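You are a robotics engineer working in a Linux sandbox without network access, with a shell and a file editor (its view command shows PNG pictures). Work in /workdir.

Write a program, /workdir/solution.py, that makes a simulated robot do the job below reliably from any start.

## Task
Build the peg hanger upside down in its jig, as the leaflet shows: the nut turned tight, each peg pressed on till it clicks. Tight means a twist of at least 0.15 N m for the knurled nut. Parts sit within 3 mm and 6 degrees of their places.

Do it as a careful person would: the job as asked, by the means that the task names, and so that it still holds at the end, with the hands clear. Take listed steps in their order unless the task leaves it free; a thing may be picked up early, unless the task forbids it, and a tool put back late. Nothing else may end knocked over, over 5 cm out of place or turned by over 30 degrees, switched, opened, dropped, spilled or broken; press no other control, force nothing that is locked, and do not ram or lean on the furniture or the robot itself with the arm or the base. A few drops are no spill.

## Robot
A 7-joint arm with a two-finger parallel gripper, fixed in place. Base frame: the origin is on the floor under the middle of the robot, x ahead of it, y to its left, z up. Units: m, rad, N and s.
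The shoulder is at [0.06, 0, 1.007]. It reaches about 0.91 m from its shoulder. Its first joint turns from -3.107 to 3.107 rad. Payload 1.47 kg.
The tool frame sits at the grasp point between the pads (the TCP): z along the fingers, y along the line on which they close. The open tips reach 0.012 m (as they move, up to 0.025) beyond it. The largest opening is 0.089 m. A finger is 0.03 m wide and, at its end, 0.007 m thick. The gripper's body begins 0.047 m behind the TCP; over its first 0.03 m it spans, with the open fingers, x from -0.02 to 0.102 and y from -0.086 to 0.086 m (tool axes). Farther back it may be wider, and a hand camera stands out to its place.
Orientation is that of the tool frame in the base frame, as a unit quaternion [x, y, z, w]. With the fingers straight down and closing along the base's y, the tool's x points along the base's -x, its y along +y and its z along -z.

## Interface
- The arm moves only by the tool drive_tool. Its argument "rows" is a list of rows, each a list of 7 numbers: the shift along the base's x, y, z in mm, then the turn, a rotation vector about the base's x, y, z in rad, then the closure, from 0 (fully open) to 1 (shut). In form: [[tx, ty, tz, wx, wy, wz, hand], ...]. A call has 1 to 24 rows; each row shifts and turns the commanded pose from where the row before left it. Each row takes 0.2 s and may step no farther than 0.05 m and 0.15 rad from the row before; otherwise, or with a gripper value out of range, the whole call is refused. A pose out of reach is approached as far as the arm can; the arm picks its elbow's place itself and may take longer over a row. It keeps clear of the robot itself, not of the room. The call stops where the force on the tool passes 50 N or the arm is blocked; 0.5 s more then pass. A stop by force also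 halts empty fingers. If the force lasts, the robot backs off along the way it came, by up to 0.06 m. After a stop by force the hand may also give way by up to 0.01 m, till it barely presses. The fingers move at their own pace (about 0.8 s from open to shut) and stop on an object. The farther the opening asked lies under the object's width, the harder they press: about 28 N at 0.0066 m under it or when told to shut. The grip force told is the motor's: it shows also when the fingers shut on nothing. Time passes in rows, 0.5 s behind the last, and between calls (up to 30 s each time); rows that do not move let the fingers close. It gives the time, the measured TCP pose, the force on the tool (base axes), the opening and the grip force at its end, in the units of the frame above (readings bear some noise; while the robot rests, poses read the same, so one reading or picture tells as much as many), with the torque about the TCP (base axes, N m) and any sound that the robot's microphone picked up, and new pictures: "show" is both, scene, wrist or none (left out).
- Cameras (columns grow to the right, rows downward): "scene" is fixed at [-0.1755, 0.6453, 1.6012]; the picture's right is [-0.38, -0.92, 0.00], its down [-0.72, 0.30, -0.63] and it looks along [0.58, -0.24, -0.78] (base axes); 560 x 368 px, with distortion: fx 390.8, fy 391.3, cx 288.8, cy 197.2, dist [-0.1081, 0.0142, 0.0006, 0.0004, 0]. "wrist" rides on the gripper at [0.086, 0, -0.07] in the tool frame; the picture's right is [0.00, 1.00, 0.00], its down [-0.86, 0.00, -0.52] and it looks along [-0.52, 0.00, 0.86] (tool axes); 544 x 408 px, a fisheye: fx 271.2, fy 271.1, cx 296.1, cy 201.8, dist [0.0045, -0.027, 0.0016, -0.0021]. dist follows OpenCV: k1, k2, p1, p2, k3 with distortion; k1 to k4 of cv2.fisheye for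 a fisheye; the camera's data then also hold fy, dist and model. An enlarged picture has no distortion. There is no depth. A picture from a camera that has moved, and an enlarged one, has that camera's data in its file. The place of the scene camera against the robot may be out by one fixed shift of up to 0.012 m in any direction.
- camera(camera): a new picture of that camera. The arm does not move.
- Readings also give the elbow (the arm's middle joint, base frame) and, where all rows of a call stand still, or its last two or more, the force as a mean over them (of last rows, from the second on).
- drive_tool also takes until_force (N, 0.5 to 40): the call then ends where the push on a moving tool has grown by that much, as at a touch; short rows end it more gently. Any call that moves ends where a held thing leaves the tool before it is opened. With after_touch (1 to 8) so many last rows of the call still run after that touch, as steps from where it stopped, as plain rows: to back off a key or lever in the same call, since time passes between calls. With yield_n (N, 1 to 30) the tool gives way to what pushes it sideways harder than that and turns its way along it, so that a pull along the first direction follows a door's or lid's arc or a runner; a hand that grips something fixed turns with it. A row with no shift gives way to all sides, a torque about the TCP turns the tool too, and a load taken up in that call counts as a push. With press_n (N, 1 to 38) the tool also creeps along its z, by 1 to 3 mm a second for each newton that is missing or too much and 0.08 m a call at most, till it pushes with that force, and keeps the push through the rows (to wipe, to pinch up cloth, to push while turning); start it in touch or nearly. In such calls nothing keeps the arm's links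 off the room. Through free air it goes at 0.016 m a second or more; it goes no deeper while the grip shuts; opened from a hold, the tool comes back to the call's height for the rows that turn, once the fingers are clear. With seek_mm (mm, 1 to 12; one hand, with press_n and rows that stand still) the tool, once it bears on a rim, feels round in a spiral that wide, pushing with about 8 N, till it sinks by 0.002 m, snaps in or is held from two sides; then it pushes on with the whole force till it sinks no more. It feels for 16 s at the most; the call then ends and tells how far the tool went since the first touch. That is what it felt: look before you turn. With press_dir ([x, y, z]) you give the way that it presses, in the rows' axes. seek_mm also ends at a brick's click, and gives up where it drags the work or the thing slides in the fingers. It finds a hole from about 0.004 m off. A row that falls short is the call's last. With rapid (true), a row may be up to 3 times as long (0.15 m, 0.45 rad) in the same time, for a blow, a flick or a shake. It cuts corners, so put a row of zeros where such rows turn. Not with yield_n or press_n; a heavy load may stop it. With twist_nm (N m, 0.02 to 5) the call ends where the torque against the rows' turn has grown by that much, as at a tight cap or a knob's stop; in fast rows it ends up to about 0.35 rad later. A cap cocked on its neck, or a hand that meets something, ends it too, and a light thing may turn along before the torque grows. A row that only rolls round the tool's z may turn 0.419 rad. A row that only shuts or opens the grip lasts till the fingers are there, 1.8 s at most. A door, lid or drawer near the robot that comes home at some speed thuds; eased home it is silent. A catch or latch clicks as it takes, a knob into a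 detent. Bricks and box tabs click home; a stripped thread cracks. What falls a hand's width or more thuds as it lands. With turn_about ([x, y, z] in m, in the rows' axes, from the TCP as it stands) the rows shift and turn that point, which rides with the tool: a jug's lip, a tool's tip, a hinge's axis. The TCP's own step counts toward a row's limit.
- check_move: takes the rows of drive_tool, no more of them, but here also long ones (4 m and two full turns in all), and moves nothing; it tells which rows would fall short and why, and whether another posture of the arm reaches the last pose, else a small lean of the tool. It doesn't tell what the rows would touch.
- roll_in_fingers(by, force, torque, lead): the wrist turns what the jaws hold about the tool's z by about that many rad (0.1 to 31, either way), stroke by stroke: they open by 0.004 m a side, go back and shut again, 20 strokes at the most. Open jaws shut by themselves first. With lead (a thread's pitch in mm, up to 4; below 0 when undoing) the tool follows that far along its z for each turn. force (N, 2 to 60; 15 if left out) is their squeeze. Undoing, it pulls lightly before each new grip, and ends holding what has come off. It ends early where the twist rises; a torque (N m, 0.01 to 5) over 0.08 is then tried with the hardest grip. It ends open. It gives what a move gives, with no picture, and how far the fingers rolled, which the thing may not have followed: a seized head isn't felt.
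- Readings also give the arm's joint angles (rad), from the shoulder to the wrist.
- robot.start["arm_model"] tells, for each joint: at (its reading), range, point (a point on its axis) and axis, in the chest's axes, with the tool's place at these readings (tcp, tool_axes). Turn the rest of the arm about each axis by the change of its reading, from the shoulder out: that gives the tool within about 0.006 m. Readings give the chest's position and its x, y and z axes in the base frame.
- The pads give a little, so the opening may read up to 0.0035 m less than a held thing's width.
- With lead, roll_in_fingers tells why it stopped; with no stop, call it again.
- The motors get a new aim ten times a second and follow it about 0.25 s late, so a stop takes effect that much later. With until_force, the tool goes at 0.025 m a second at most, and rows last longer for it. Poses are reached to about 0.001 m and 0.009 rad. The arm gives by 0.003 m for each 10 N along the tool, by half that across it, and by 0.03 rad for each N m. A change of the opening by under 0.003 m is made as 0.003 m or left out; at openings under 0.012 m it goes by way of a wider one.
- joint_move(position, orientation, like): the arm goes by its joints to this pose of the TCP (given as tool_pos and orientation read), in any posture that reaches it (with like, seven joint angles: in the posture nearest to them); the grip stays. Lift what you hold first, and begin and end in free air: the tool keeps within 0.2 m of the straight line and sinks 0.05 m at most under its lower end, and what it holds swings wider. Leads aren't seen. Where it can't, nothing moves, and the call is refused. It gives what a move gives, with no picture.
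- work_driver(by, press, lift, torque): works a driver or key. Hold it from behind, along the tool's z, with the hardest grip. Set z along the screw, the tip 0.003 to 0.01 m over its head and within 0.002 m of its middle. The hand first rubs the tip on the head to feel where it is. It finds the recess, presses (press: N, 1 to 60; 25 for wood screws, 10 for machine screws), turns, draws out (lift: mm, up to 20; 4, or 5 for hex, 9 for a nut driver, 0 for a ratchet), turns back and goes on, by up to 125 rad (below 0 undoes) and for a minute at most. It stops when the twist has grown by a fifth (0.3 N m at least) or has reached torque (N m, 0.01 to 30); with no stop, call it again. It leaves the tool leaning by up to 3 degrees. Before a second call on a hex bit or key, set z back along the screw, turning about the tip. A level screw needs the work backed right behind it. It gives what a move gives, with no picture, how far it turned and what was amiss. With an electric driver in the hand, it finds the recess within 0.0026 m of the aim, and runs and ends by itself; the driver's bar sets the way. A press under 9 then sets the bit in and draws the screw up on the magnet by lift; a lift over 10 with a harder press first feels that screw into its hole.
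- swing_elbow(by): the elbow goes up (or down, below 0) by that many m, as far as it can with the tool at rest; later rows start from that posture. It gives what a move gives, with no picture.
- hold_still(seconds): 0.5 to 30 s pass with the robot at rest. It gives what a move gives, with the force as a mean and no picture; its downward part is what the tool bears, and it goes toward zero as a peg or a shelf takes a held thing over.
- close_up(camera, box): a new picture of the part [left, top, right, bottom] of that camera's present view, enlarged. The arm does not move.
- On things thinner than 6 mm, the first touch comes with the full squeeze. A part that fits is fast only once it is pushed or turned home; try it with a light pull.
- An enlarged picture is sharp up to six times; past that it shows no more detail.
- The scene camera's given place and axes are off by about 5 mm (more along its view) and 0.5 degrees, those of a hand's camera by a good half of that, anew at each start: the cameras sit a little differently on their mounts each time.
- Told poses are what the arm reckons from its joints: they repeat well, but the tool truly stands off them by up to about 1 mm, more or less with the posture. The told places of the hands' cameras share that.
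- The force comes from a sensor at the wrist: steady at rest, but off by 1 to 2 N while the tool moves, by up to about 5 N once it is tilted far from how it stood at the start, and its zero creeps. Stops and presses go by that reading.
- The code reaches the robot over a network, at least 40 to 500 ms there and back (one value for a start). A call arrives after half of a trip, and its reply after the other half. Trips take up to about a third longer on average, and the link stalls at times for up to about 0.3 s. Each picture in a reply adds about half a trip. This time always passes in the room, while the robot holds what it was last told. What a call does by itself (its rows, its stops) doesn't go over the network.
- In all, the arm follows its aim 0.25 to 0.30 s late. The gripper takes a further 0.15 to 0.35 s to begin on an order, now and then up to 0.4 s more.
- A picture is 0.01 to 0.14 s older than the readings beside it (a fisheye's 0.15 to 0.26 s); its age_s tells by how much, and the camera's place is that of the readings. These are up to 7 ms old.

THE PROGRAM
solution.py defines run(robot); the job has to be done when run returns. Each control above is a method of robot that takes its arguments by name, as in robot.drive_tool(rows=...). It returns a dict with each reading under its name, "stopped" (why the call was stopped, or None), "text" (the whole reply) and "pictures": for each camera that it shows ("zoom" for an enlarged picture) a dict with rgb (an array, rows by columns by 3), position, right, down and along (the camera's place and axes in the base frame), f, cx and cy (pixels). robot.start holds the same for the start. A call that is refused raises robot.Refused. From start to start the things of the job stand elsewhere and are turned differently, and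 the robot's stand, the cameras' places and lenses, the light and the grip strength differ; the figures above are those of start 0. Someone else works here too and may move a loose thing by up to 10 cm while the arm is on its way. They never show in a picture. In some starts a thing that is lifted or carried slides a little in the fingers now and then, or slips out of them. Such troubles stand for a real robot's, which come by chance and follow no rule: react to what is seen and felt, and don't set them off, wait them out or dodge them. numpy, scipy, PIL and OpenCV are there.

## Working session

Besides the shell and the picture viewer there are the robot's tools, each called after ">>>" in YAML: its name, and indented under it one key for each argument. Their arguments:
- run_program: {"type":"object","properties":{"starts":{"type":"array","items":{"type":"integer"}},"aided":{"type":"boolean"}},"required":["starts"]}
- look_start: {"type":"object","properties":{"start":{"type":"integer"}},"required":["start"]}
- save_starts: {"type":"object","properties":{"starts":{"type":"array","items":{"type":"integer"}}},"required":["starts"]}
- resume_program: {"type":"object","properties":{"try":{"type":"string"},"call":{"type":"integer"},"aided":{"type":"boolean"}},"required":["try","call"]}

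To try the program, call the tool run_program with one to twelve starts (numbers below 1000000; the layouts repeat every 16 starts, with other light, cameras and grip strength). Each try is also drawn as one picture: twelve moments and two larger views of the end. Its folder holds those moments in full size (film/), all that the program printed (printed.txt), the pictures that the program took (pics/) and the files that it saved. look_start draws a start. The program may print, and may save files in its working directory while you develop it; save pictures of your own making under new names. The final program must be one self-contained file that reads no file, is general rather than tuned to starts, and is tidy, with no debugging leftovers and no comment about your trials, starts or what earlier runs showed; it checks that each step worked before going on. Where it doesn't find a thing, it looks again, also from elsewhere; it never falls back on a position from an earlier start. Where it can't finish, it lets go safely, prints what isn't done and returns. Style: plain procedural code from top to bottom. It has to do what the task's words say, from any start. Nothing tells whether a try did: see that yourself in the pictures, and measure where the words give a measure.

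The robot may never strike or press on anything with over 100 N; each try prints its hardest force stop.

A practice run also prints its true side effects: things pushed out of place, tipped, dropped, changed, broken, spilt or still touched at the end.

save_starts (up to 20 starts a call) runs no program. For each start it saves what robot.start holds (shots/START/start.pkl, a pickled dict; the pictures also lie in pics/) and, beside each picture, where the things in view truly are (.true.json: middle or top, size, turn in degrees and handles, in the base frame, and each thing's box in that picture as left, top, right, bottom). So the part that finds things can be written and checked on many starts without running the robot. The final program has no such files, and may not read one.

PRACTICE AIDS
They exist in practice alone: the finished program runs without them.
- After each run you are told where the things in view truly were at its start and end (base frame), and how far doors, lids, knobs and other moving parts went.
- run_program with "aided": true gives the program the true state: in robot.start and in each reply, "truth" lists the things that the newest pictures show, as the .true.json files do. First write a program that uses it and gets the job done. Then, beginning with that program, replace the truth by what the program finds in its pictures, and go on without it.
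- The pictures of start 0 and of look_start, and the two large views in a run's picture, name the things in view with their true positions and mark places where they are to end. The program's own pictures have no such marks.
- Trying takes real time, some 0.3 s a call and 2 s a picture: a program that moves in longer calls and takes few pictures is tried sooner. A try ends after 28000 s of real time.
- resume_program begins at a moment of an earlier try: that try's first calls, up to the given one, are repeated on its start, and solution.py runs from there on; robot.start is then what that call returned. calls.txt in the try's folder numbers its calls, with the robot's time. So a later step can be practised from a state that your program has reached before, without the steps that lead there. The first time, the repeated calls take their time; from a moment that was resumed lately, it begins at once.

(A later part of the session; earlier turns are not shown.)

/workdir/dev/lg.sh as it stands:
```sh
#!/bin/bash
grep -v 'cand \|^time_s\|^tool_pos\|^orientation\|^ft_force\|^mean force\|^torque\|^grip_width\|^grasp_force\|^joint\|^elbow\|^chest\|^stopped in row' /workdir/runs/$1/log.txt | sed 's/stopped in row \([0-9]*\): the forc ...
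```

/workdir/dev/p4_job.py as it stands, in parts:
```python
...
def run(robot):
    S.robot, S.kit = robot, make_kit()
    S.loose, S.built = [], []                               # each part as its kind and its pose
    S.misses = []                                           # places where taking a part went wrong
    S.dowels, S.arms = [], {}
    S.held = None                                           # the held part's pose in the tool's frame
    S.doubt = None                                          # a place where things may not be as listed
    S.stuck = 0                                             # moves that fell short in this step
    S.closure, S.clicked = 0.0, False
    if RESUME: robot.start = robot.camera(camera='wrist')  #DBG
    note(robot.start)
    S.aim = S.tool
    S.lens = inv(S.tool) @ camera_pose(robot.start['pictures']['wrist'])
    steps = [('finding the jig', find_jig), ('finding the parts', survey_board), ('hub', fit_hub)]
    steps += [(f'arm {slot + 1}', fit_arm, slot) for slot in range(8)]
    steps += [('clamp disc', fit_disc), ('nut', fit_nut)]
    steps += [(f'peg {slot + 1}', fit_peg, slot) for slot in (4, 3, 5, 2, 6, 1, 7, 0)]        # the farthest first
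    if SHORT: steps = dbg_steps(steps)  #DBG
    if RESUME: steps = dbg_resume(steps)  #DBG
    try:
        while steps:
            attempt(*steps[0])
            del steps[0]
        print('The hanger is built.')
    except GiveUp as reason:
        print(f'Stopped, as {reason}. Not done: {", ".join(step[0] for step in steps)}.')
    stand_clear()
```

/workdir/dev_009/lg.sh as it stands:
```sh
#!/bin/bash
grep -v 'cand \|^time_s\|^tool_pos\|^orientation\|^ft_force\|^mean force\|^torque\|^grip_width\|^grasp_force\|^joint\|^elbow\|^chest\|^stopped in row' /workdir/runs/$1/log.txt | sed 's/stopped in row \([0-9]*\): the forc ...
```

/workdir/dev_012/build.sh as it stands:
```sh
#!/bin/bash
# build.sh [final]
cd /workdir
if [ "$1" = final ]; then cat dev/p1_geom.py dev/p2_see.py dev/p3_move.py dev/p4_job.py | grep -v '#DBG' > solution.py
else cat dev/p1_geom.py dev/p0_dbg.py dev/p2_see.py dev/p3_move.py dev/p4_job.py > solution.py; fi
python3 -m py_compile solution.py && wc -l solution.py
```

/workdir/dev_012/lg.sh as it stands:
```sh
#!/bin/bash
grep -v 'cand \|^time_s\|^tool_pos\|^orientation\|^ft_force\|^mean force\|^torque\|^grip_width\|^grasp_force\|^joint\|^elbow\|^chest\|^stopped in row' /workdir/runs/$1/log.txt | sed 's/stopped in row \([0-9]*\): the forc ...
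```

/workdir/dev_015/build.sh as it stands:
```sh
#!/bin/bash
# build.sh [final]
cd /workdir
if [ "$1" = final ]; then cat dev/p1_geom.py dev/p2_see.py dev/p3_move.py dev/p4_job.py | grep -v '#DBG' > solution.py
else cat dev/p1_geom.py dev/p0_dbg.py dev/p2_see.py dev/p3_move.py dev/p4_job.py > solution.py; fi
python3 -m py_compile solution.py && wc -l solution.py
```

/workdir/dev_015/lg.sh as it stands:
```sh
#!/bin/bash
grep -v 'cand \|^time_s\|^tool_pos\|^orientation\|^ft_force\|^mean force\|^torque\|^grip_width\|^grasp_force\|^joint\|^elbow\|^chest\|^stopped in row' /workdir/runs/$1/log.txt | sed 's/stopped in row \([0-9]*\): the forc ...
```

>>> resume_program:
  try: "015_start110"
  call: 159

```text
start 110: the program crashed; ended at 326 s after 1 calls; force stops 0; side effects: none; picture: runs/016_start110/film.png
truly, at the start (base frame, m): slotted hub middle [0.562, -0.297, 0.777], turned -90.0 degrees; curved hanger arm middle [0.589, 0.186, 0.772], turned -103.0 degrees; curved hanger arm middle [0.554, 0.186, 0.772], turned -103.0 degrees; curved hanger arm middle [0.519, 0.186, 0.772], turned -103.0 degrees; curved hanger arm middle [0.484, 0.186, 0.772], turned -103.0 degrees; curved hanger arm middle [0.449, 0.186, 0.772], turned -103.0 degrees; curved hanger arm middle [0.414, 0.186, 0.772], turned -103.0 degrees; curved hanger arm middle [0.379, 0.186, 0.772], turned -103.0 degrees; curved hanger arm middle [0.344, 0.186, 0.772], turned -103.0 degrees; clamp disc middle [0.562, -0.395, 0.769], turned -90.0 degrees; clothes peg middle [0.412, -0.265, 0.796], turned -90.0 degrees; clothes peg middle [0.412, -0.315, 0.796], turned -90.0 degrees; clothes peg middle [0.412, -0.365, 0.796], turned -90.0 degrees; clothes peg middle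 [0.412, -0.415, 0.796], turned -90.0 degrees; clothes peg middle [0.342, -0.265, 0.796], turned -90.0 degrees; clothes peg middle [0.342, -0.315, 0.796], turned -90.0 degrees
truly, at the end (base frame, m): slotted hub middle [0.46, -0.076, 0.836], turned -87.0 degrees; curved hanger arm middle [0.589, 0.186, 0.772], turned -103.0 degrees; curved hanger arm middle [0.401, 0.174, 0.774], turned -83.0 degrees; curved hanger arm middle [0.419, -0.138, 0.835], turned -133.0 degrees; curved hanger arm middle [0.55, 0.217, 0.774], turned 92.0 degrees; curved hanger arm middle [0.446, -0.003, 0.835], turned 91.0 degrees; curved hanger arm middle [0.475, -0.149, 0.835], turned -90.0 degrees; curved hanger arm middle [0.534, -0.061, 0.835], turned 0.0 degrees; curved hanger arm middle [0.387, -0.09, 0.835], turned -180.0 degrees; clamp disc middle [0.562, -0.395, 0.769], turned -90.0 degrees; clothes peg middle [0.412, -0.265, 0.796], turned -90.0 degrees; clothes peg middle [0.412, -0.315, 0.796], turned -90.0 degrees; clothes peg middle [0.412, -0.365, 0.796], turned -90.0 degrees; clothes peg middle [0.412, -0.415, 0.796], turned -90.0 degrees; clothes peg middle [0.342, -0.265, 0.796], turned -90.0 degrees; clothes peg middle [0.342, -0.315, 0.796], turned -90.0 degrees
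Traceback (most recent call last):
  File "solution.py", line 1535, in run
    note(robot.start)
    ~~~~^^^^^^^^^^^^^
  File "solution.py", line 794, in note
    S.tool = pose(1000 * np.array(reply['tool_pos']), Rotation.from_quat(reply['orientation']).as_rotvec())
                                  ~~~~~^^^^^^^^^^^^
KeyError: 'tool_pos'
```

```bash
cd /workdir; sed -i "s/if RESUME: robot.start = robot.camera(camera='wrist')  #DBG/if RESUME: robot.start['pictures'] = robot.camera(camera='wrist')['pictures']  #DBG/" dev/p4_job.py; dev/build.sh
```

```text
1551 solution.py
```

>>> resume_program:
  try: "015_start110"
  call: 159

```text
start 110: the program ran to its end; ended at 600 s after 117 calls; force stops 0; side effects: none; picture: runs/017_start110/film.png
truly, at the start (base frame, m): slotted hub middle [0.562, -0.297, 0.777], turned -90.0 degrees; curved hanger arm middle [0.589, 0.186, 0.772], turned -103.0 degrees; curved hanger arm middle [0.554, 0.186, 0.772], turned -103.0 degrees; curved hanger arm middle [0.519, 0.186, 0.772], turned -103.0 degrees; curved hanger arm middle [0.484, 0.186, 0.772], turned -103.0 degrees; curved hanger arm middle [0.449, 0.186, 0.772], turned -103.0 degrees; curved hanger arm middle [0.414, 0.186, 0.772], turned -103.0 degrees; curved hanger arm middle [0.379, 0.186, 0.772], turned -103.0 degrees; curved hanger arm middle [0.344, 0.186, 0.772], turned -103.0 degrees; clamp disc middle [0.562, -0.395, 0.769], turned -90.0 degrees; clothes peg middle [0.412, -0.265, 0.796], turned -90.0 degrees; clothes peg middle [0.412, -0.315, 0.796], turned -90.0 degrees; clothes peg middle [0.412, -0.365, 0.796], turned -90.0 degrees; clothes peg middle [0.412, -0.415, 0.796], turned -90.0 degrees; clothes peg middle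 [0.342, -0.265, 0.796], turned -90.0 degrees; clothes peg middle [0.342, -0.315, 0.796], turned -90.0 degrees
truly, at the end (base frame, m): slotted hub middle [0.46, -0.076, 0.836], turned -87.0 degrees; curved hanger arm middle [0.589, 0.186, 0.772], turned -103.0 degrees; curved hanger arm middle [0.523, -0.117, 0.835], turned -43.0 degrees; curved hanger arm middle [0.419, -0.138, 0.835], turned -133.0 degrees; curved hanger arm middle [0.502, -0.014, 0.835], turned 46.0 degrees; curved hanger arm middle [0.446, -0.003, 0.835], turned 91.0 degrees; curved hanger arm middle [0.475, -0.149, 0.835], turned -89.0 degrees; curved hanger arm middle [0.534, -0.061, 0.835], turned 0.0 degrees; curved hanger arm middle [0.387, -0.09, 0.835], turned -180.0 degrees; clamp disc middle [0.562, -0.395, 0.769], turned -90.0 degrees; clothes peg middle [0.412, -0.265, 0.796], turned -90.0 degrees; clothes peg middle [0.412, -0.315, 0.796], turned -90.0 degrees; clothes peg middle [0.412, -0.365, 0.796], turned -90.0 degrees; clothes peg middle [0.412, -0.415, 0.796], turned -90.0 degrees; clothes peg middle [0.342, -0.265, 0.796], turned -90.0 degrees; clothes peg middle [0.342, -0.315, 0.796], turned -90.0 degrees
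The hanger is built.
```

```bash
cd /workdir; dev/lg.sh 017_start110 300 | grep -v 'line_up' | head -70
```

```text
[ 325.0|v0] == arm 6 0
[ 333.5|v0] UNTANGLED [0.412, -0.202, 0.01, 2.042, 0.0, 1.3, -0.003] [-0.19 -0.65 -0.29]
[ 337.2|v1] survey [('arm', 586.0, 186.0, -88)]
[ 337.2|v1] spots [(-295.0, -121.0, 1887), (-302.0, 89.0, 2443), (-262.0, -46.0, 2096)]
[ 349.1|v4] STRAY arm [546.0, 229.0, 786.0] 0.9 (array([-291.29, 95.52, 7.67]), array([0.02, 1. , 0.01]))
[ 355.0|v5] close look arm 0.87 0.14 [-0.18 0.85 -0.12 0.15 0.01 -0.09]
[ 355.0|v5] grip arm room 7.96 lean 0.02 False 13.5 [ 0. -2. 6.75]
[ 359.7|v5] gripped 13.9 27.7 [ 0.2 -0.1 0.1]
[ 359.7|v5] places 11.88 23.93
[ 381.7|v5] put aside arm [-210. -100. 16.03] [-0.5 -0.5 -0.26 -0.23 -0.2 0.2 ] tilt 0.7 gap 1.43 roll 1.06 [0.426, 0.625, -0.084, 1.808, 0.291, 1.567, -1.375] [-0.6 -0.6 0.3]
[ 391.1|v6] survey [('arm', 368.0, 136.0, -84)]
[ 391.1|v6] spots [(-303.0, -136.0, 3997), (-258.0, -54.0, 2879)]
[ 404.6|v9] STRAY arm [403.0, 183.0, 786.0] 0.89 (array([-249.19, -59.08, 7.29]), array([0.01, 1. , 0.01]))
[ 411.6|v10] close look arm 0.96 0.08 [ 0.34 1.46 -0.06 0.41 -0.08 -0.69]
[ 411.6|v10] grip arm room 14.75 lean 0.0 False 13.5 [ 0. -2. 6.75]
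[ 416.4|v10] gripped 13.9 28.0 [ 0.1 -0.7 0.1]
[ 416.4|v10] places -5.67 18.91
[ 441.8|v10] put aside arm [-240. 50. 16.03] [-0.1 -0.42 -0.92 -0.23 -0.23 -0. ] tilt 0.7 gap 0.86 roll 0.72 [0.297, 0.197, 0.311, 2.564, -1.684, 0.82, 1.056] [-0.1 -0.4 0.7]
[ 451.8|v11] survey [('arm', 499.0, 171.0, 65), ('arm', 369.0, 136.0, -84), ('arm', 585.0, 186.0, -88)]
[ 455.3|v12] close look arm 0.95 0.87 [ 0.62 -1.38 0.11 0.02 0.01 0.1 ]
[ 455.3|v12] grip arm room 40.45 lean 0.0 True 9.0 [38. -8.5 2.5]
[ 460.8|v12] gripped 9.3 27.8 [ 0.2 -0.8 -0.5]
[ 468.7|v13] hold 0.94 [ 0.22 -0.56 0.07 -0.18 0.58 -0.12] slid 0.95 [-0.03 -0.48 1.66 -0.19 2.55 -0.23] opening 9.3
[ 468.7|v13] hub 0.89 [-0.82 -0.53 1.05 0.02 -0.03 0.64]
[ 475.8|v13] set_down gap 0.99 lateral [ 0.32 -0.66] force [ 0.5 -0.8 -0.3] TOUCH
[ 478.6|v14] placed arm 0.97 [-0.53 0.63 1.69 0.19 0.25 -1.23]
[ 478.6|v14] == drop 0
[ 482.0|v15] close look arm 0.96 0.87 [-1.36 0.41 0.16 0.01 -0.02 -0.1 ]
[ 482.0|v15] grip arm room 12.51 lean 0.0 True 9.0 [38. -8.5 2.5]
[ 487.4|v15] gripped 9.3 27.9 [ 0.3 -0.5 -0.2]
[ 498.5|v15] DROPPED arm [-138.89 36.37 0. ]
[ 498.5|v15] == arm 4 0
[ 502.2|v16] survey []
[ 502.2|v16] spots [(-247.0, -124.0, 1305), (-196.0, -1.0, 3007)]
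[ 513.9|v19] STRAY arm [457.0, 121.0, 786.0] 0.92 (array([-187.93, -2.94, 11.52]), array([-0. , -1. , -0.02]))
[ 522.9|v20] close look arm 0.91 0.16 [-0.5 -0.72 -0.17 -0.19 -0.12 -0.1 ]
[ 522.9|v20] grip arm room 11.77 lean 0.02 False 13.5 [52. -5.7 6.75]
[ 527.8|v20] gripped 13.9 28.0 [-0.2 -1. -0.2]
[ 527.8|v20] places 14.63 28.69
[ 550.9|v20] put aside arm [-300. -100. 18.23] [-1.13 0.85 1.47 0.05 0.44 -0.16] tilt 0.7 gap 3.39 roll -2.2 [0.049, 0.7, 0.436, 1.768, 0.103, 1.515, 2.04] [-0.7 -0.9 0.5]
[ 565.1|v21] survey [('arm', 366.0, 225.0, 90)]
[ 574.0|v22] close look arm 0.94 0.88 [-1.67 0.67 0.13 -0. -0.02 -0.09]
[ 574.0|v22] grip arm room 39.96 lean 0.0 True 9.0 [38. -8.5 2.5]
[ 579.3|v22] gripped 9.3 27.6 [-0.2 -0.6 -0.3]
[ 588.0|v23] hold 0.85 [ 0.12 -0.31 0.12 -0.03 0.28 -0.06] slid 0.84 [ 0.16 -0.43 0.22 -0.1 0.49 0.14] opening 9.3
[ 588.0|v23] hub 0.9 [ 0.42 0.54 0.88 -0.03 -0.04 -0.4 ]
[ 594.8|v23] set_down gap 1.03 lateral [ 0.22 -0.04] force [-0.2 -0.2 0. ] TOUCH
[ 597.9|v24] placed arm 0.9 [ 0.15 0.24 1.32 0.55 0.29 -0.81]
```

View /workdir/runs/017_start110/film.png

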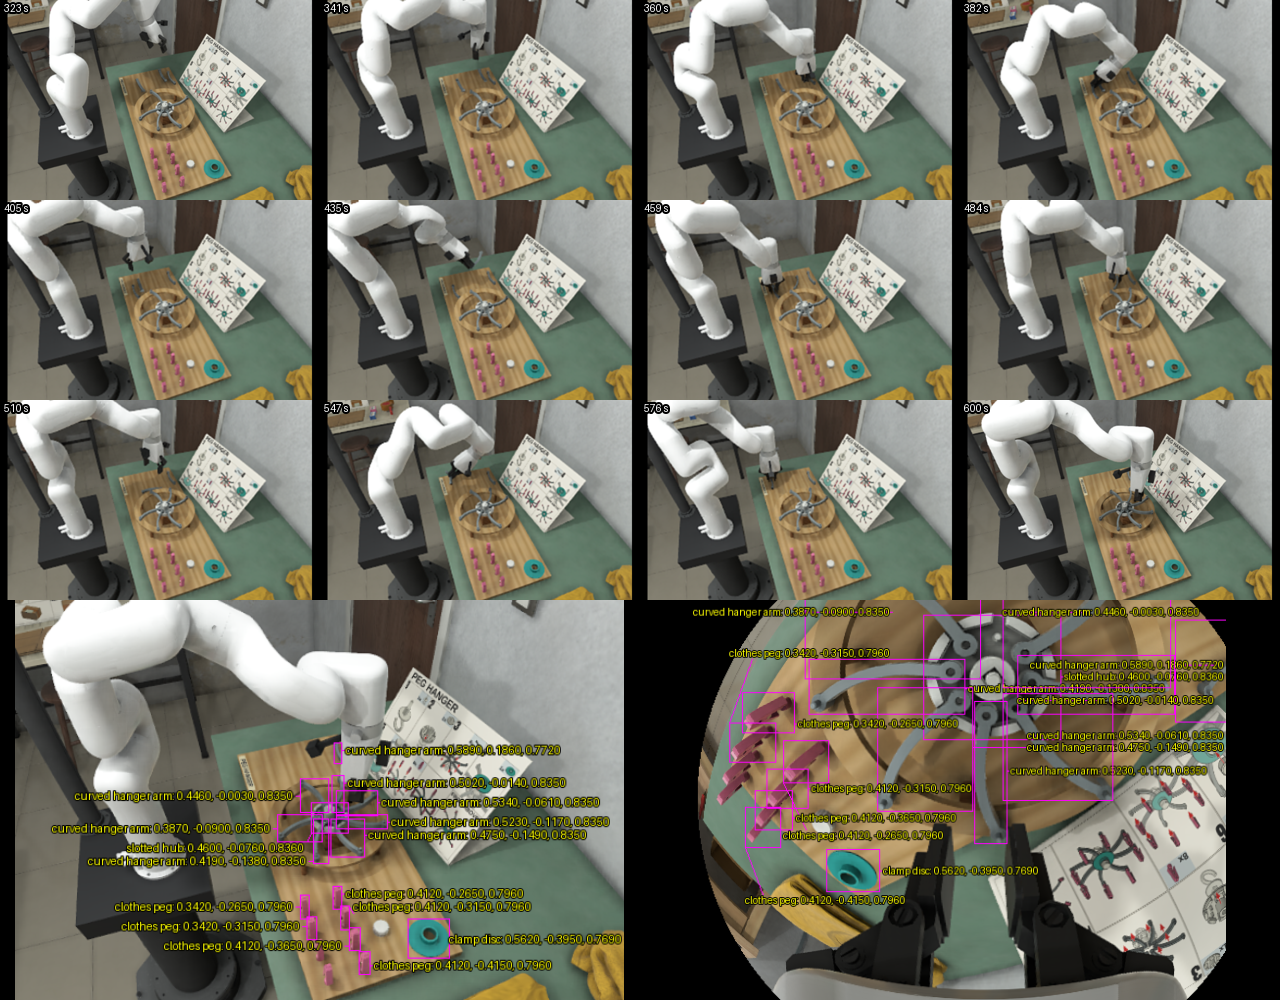

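```bash
cd /workdir; for r in 009_start6 010_start17 010_start19 011_start32 011_start33 012_start57 012_start63; do echo == $r; dev/lg.sh $r 220 | grep -B5 -A3 -m1 'slipped' | grep -v survey; t=$(grep -m1 slipped runs/$r/log.txt | sed -E 's/^\[ *([0-9.]+).*/\1/'); awk -v t=$t '$1>t-9 && $1<t+0.2 {print $1,$9,$10,$11}' runs/$r/joints.txt 2>/dev/null; done; grep -l slipped runs/01[345]*/log.txt
```

```text
== 009_start6
[ 531.7|v48] close look 0.96 [-0.8 0.1 0.88 0.07 0.03 1.9 ]
[ 531.7|v48] grip peg room 21.11 lean 0.0
[ 537.1|v48] gripped 12.0 27.6 [-0.3 0.2 0.2]
[ 537.1|v48] held [-0. -0. -1.] 0.0
[ 539.3|v48] REPLY ['ft_force: [-0.2, 0.1, -0.3]', 'torque: [-0.01, -0.03, -0.01]', 'grip_width: 0.0', 'grasp_force: 20.8', 'heard: thud', 'stopped in row 8: the held thing left the tool; the commanded pose is now the me
[ 539.3|v48] !! peg a part slipped out of the fingers
[ 539.3|v48] == peg 0
[ 539.3|v48] grip peg room 21.32 lean 0.0
[ 541.0|v49] close look 0.97 [ -0.69 0.4 0.78 -0.02 0.15 177.74]
== 010_start17
[ 742.7|v63] == peg 8 0
[ 746.3|v64] close look 0.98 0.88 [ 2.06 0.62 -0.17 0.03 -0.03 -1.83]
[ 746.3|v64] grip peg room 143.33 lean 0.0
[ 752.3|v64] gripped 11.9 27.6 [ 0.3 -0.1 0.3]
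[ 754.8|v64] REPLY ['ft_force: [0.1, 0.1, 0.0]', 'torque: [0.0, 0.02, 0.0]', 'grip_width: 0.0', 'grasp_force: 20.6', 'heard: thud', 'stopped in row 9: the held thing left the tool; the commanded pose is now the measured 
[ 754.8|v64] !! peg 8 the peg slipped out of the fingers
[ 754.8|v64] == peg 8 1
[ 830.6|v79] MISS [ -0.44 0.22 -10.08] None
== 010_start19
[ 594.9|v56] == peg 6 0
[ 598.9|v57] close look 1.0 0.88 [ 0.47 0.33 -0.03 0. 0.04 179.56]
[ 598.9|v57] grip peg room 21.09 lean 0.0
[ 604.9|v57] gripped 12.0 27.8 [-0.7 -0.2 0.3]
[ 607.9|v57] REPLY ['ft_force: [-0.5, 0.0, 0.2]', 'torque: [0.0, -0.07, 0.02]', 'grip_width: 0.0', 'grasp_force: 20.4', 'heard: thud', 'stopped in row 13: the held thing left the tool; the commanded pose is now the measu
[ 607.9|v57] !! peg 6 the peg slipped out of the fingers
[ 607.9|v57] == peg 6 1
[ 616.5|v59] close look 0.93 0.88 [-0.8 0.03 0.04 0.03 -0.04 1.22]
== 011_start32
[ 249.6|v30] close look peg 0.97 0.88 [-0.43 -0.05 -0.09 0.02 -0.05 1.17]
[ 249.6|v30] grip peg room 20.95 lean 0.0
[ 256.1|v30] gripped 12.0 28.6 [-0.2 0. 0.2]
[ 257.9|v30] REPLY ['ft_force: [0.2, 0.2, -0.1]', 'torque: [-0.04, 0.03, -0.01]', 'grip_width: 0.0101', 'grasp_force: 1.3', 'heard: thud']
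[ 258.6|v30] REPLY ['ft_force: [0.5, 0.7, 0.0]', 'torque: [-0.08, 0.08, -0.02]', 'grip_width: 0.0', 'grasp_force: 22.7', 'stopped in row 1: the held thing left the tool; the commanded pose is now the measured one']
[ 258.6|v30] !! drop the peg slipped out of the fingers
[ 258.6|v30] == drop 1
== 011_start33
[ 56.8|v9] grip hub room 9.25 lean 0.0
[ 61.0|v9] LOW ELBOW [0.315, 0.0949, 1.128] [0.372, 0.977, -0.079, 1.042, 0.072, 1.126, -0.88]
[ 63.0|v9] LOW ELBOW [0.315, 0.0949, 1.128] [0.372, 0.977, -0.079, 1.042, 0.072, 1.126, -0.88]
[ 63.0|v9] gripped 25.5 27.7 [ 0. -0.1 -0.1]
[ 64.9|v9] REPLY ['ft_force: [0.0, -0.2, -0.2]', 'torque: [0.04, 0.0, 0.01]', 'grip_width: 0.0', 'grasp_force: 23.0', 'stopped in row 5: the held thing left the tool; the commanded pose is now the measured one']
[ 64.9|v9] !! hub the hub slipped out of the fingers
[ 64.9|v9] == hub 1
== 012_start57
[ 617.7|v59] == peg 8 0
[ 620.5|v60] close look peg 0.79 0.75 [-0.97 1.26 0.04 -0.01 -0.03 2.52]
[ 620.5|v60] grip peg room 21.03 lean 0.0
[ 626.4|v60] gripped 11.8 27.9 [ 0.5 -0.8 -0.5]
[ 628.5|v60] REPLY ['heard: thud', 'stopped in row 8: the held thing left the tool; the commanded pose is now the measured one'] [0.6, -0.6, -0.4]
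[ 628.5|v60] !! peg 8 the peg slipped out of the fingers
[ 628.5|v60] == peg 8 1
[ 640.0|v62] close look peg 0.93 0.88 [-2.74 -0.05 -0.18 -0.02 -0.05 -0.1 ]
620.5 0.5719 0.0796 0.8682
622.6 0.5476 0.1047 0.8605
625.0 0.5485 0.1045 0.8199
626.4 0.5485 0.1045 0.8198
628.5 0.4343 0.1953 0.9837
== 012_start63
[ 310.6|v33] == arm 8 0
[ 318.8|v34] close look arm 0.94 0.86 [ 0.51 -0.3 -0.03 0.01 -0.02 -0.03]
[ 318.8|v34] grip arm room 13.39 lean 0.0
[ 325.4|v34] gripped 9.2 28.4 [-0.2 0.1 -0.3]
[ 328.9|v34] REPLY ['heard: thud', 'stopped in row 12: the held thing left the tool; the commanded pose is now the measured one'] [-0.5, -0.4, -0.4]
[ 328.9|v34] !! arm 8 the arm slipped out of the fingers
[ 328.9|v34] == arm 8 1
321.4 0.2729 0.6194 0.8139
323.6 0.2727 0.6197 0.7887
325.4 0.2728 0.6198 0.7891
328.9 0.2957 0.4649 0.9167
runs/013_start101/log.txt
runs/013_start105/log.txt
```

```bash
cd /workdir; dev/lg.sh 012_start61 220 | sed -n '/== arm 6 0/,$p' | grep -v survey | head -40; dev/lg.sh 012_start63 220 | sed -n '/== arm 7 0/,$p' | grep -v survey | head -40
```

```text
[ 175.4|v26] == arm 6 0
[ 184.9|v27] close look arm 0.9 0.86 [-1.19 -0.85 0.25 0.02 -0.04 0.06]
[ 184.9|v27] grip arm room 5.5 lean 0.0
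[ 189.7|v27] gripped 9.1 28.0 [-0.2 0. 0.2]
[ 197.3|v28] hold 0.97 [-0.41 -0.06 1.19 -0.09 -0. -0.83] slid 0.97 [-0.75 -0.16 2.14 -0.12 0.43 -0.64] opening 9.1
[ 197.3|v28] hub 0.92 [-0.03 -0.01 1.01 0.01 -0.03 -0.27]
[ 198.8|v28] line_up miss [ 0.34 -1.45 -0. ]
[ 199.6|v28] line_up miss [ 0.14 -0.25 -0. ]
[ 202.5|v28] set_down gap 2.78 lateral [0.17 0.17] force [ 0.1 -0.2 0.8] TOUCH
[ 219.7|v28] SEEK 1, -0.0002, 1.0]]
[ 221.0|v28] after seek gap 1.87 lateral [-1.31 -0.46] force [0.2 0.2 0.9] TOUCH
[ 223.7|v29] placed arm 0.31 [-0.42 1.66 2.8 -0.49 -0.51 -0.49]
[ 225.1|v30] placed arm 0.32 [0.02 2.42 0.61 1.69 0.38 0.37]
[ 226.6|v30] !! arm 6 the arm is not to be seen at its place
[ 226.6|v30] == arm 6 1
[ 237.9|v32] close look arm 0.9 0.85 [-1.11 -0.87 0.1 0.02 -0.02 -0.03]
[ 237.9|v32] grip arm room 6.55 lean 0.12
[ 242.7|v32] gripped 9.1 27.9 [0.1 0.2 0.4]
[ 250.6|v33] hold 0.98 [ 0.31 0.11 -0.18 0.01 0.62 -0.06] slid 0.98 [ 0.48 0.1 -0.56 0. 0.53 -0.06] opening 9.1
[ 250.6|v33] hub 0.85 [ 0.73 0.7 0.52 0.01 -0.03 2.47]
[ 253.4|v33] MISS [0.65 0.56 4.61] None
[ 253.4|v33] line_up miss [ 0.07 -0.68 -0. ]
[ 255.8|v33] MISS [1.01 0.93 3.31] None
[ 255.8|v33] line_up miss [-1.38 -0.77 -0. ]
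[ 258.1|v33] MISS [1.17 1.06 3.31] None
[ 258.1|v33] line_up miss [-0.49 -0.32 -0. ]
[ 259.6|v33] set_down gap 17.83 lateral [0.45 0.42] force [-0.3 -0.4 1. ] TOUCH
[ 276.9|v33] SEEK 1, -0.0002, 1.0]]
[ 278.3|v33] after seek gap 17.72 lateral [-1.33 0.99] force [0.1 0.2 0.6] TOUCH
[ 279.1|v33] !! arm 6 the arm did not go down
[ 279.1|v33] == arm 6 2
[ 281.0|v34] hold 0.97 [-0.12 -0.42 1.68 -0.44 -1.17 -0.07] slid 0.96 [ 0.56 -0.49 -0.39 -0.48 -3.39 -0.01] opening 9.1
[ 281.0|v34] hub 0.82 [-0.34 -0.73 1.37 0. -0.04 0.58]
[ 282.4|v34] line_up miss [ 0.71 -0.44 -0. ]
[ 283.2|v34] line_up miss [ 0.62 -0.38 -0. ]
[ 284.0|v34] line_up miss [-0.08 -0.68 -0. ]
[ 285.4|v34] set_down gap 16.11 lateral [0.65 0.09] force [-0.4 0.3 0.9] TOUCH
[ 302.7|v34] SEEK 1, -0.0001, 1.0]]
[ 304.2|v34] after seek gap 15.73 lateral [-0.16 -2.72] force [-0.2 0.4 0.8] TOUCH
[ 306.6|v34] MISS [-1. -2.4 0.03] None
[ 254.8|v29] == arm 7 0
[ 264.1|v30] close look arm 0.9 0.86 [ 0.15 -0.22 -0.03 0.01 -0.02 -0.02]
[ 264.1|v30] grip arm room 4.74 lean 0.0
[ 270.7|v30] gripped 9.2 28.1 [-0.7 -0.1 -0.2]
[ 278.0|v31] hold 0.98 [-0.21 -0.49 -0.64 -0.3 0.1 -0.54] slid 0.97 [-0.32 -0.45 -0.36 -0.3 0.22 -0.58] opening 9.2
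[ 278.0|v31] hub 0.88 [ 0.3 -0.42 0.89 0.03 -0.02 -0.17]
[ 280.4|v31] line_up miss [-0.24 -0.79 -0. ]
[ 281.6|v31] line_up miss [0.16 0.51 0. ]
[ 284.9|v31] set_down gap 2.73 lateral [0.24 0.32] force [-0.5 0.1 -0.2] TOUCH
[ 294.7|v31] REPLY ['stopped in row 3: it sank and bears again, or is held from two sides; the commanded pose is now the measured one'] [-1.3, 0.5, -0.4]
[ 294.7|v31] SEEK 0]]
[ 296.4|v31] after seek gap 2.77 lateral [ 1.46 -1.61] force [-0.6 0.2 -0.5] TOUCH
[ 298.4|v31] !! arm 7 the arm did not go down
[ 298.4|v31] == arm 7 1
[ 301.1|v32] hold 0.93 [-0.38 -0.17 1.3 -0.41 0.11 -0.64] slid 0.93 [-0.69 -0.21 2.09 -0.42 0.44 -0.5 ] opening 9.2
[ 301.1|v32] hub 0.91 [-0.65 0.67 0.78 0.04 -0.02 -0.01]
[ 303.6|v32] line_up miss [0.01 0.33 0. ]
[ 307.1|v32] set_down gap 1.63 lateral [0.01 0.32] force [-0.8 -0.3 0.4] TOUCH
[ 310.6|v33] placed arm 0.94 [ 0.76 0.27 0.96 0.16 -0.01 -0.66]
[ 310.6|v33] == arm 8 0
[ 318.8|v34] close look arm 0.94 0.86 [ 0.51 -0.3 -0.03 0.01 -0.02 -0.03]
[ 318.8|v34] grip arm room 13.39 lean 0.0
[ 325.4|v34] gripped 9.2 28.4 [-0.2 0.1 -0.3]
[ 328.9|v34] REPLY ['heard: thud', 'stopped in row 12: the held thing left the tool; the commanded pose is now the measured one'] [-0.5, -0.4, -0.4]
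[ 328.9|v34] !! arm 8 the arm slipped out of the fingers
[ 328.9|v34] == arm 8 1
```

```bash
cd /workdir; sed -i 's/^RESUME = .*/RESUME = None/; s/^SHORT = .*/SHORT = False/' dev/p0_dbg.py; dev/build.sh; rm -rf dev_018; cp -r dev dev_018
```

```text
1551 solution.py
```

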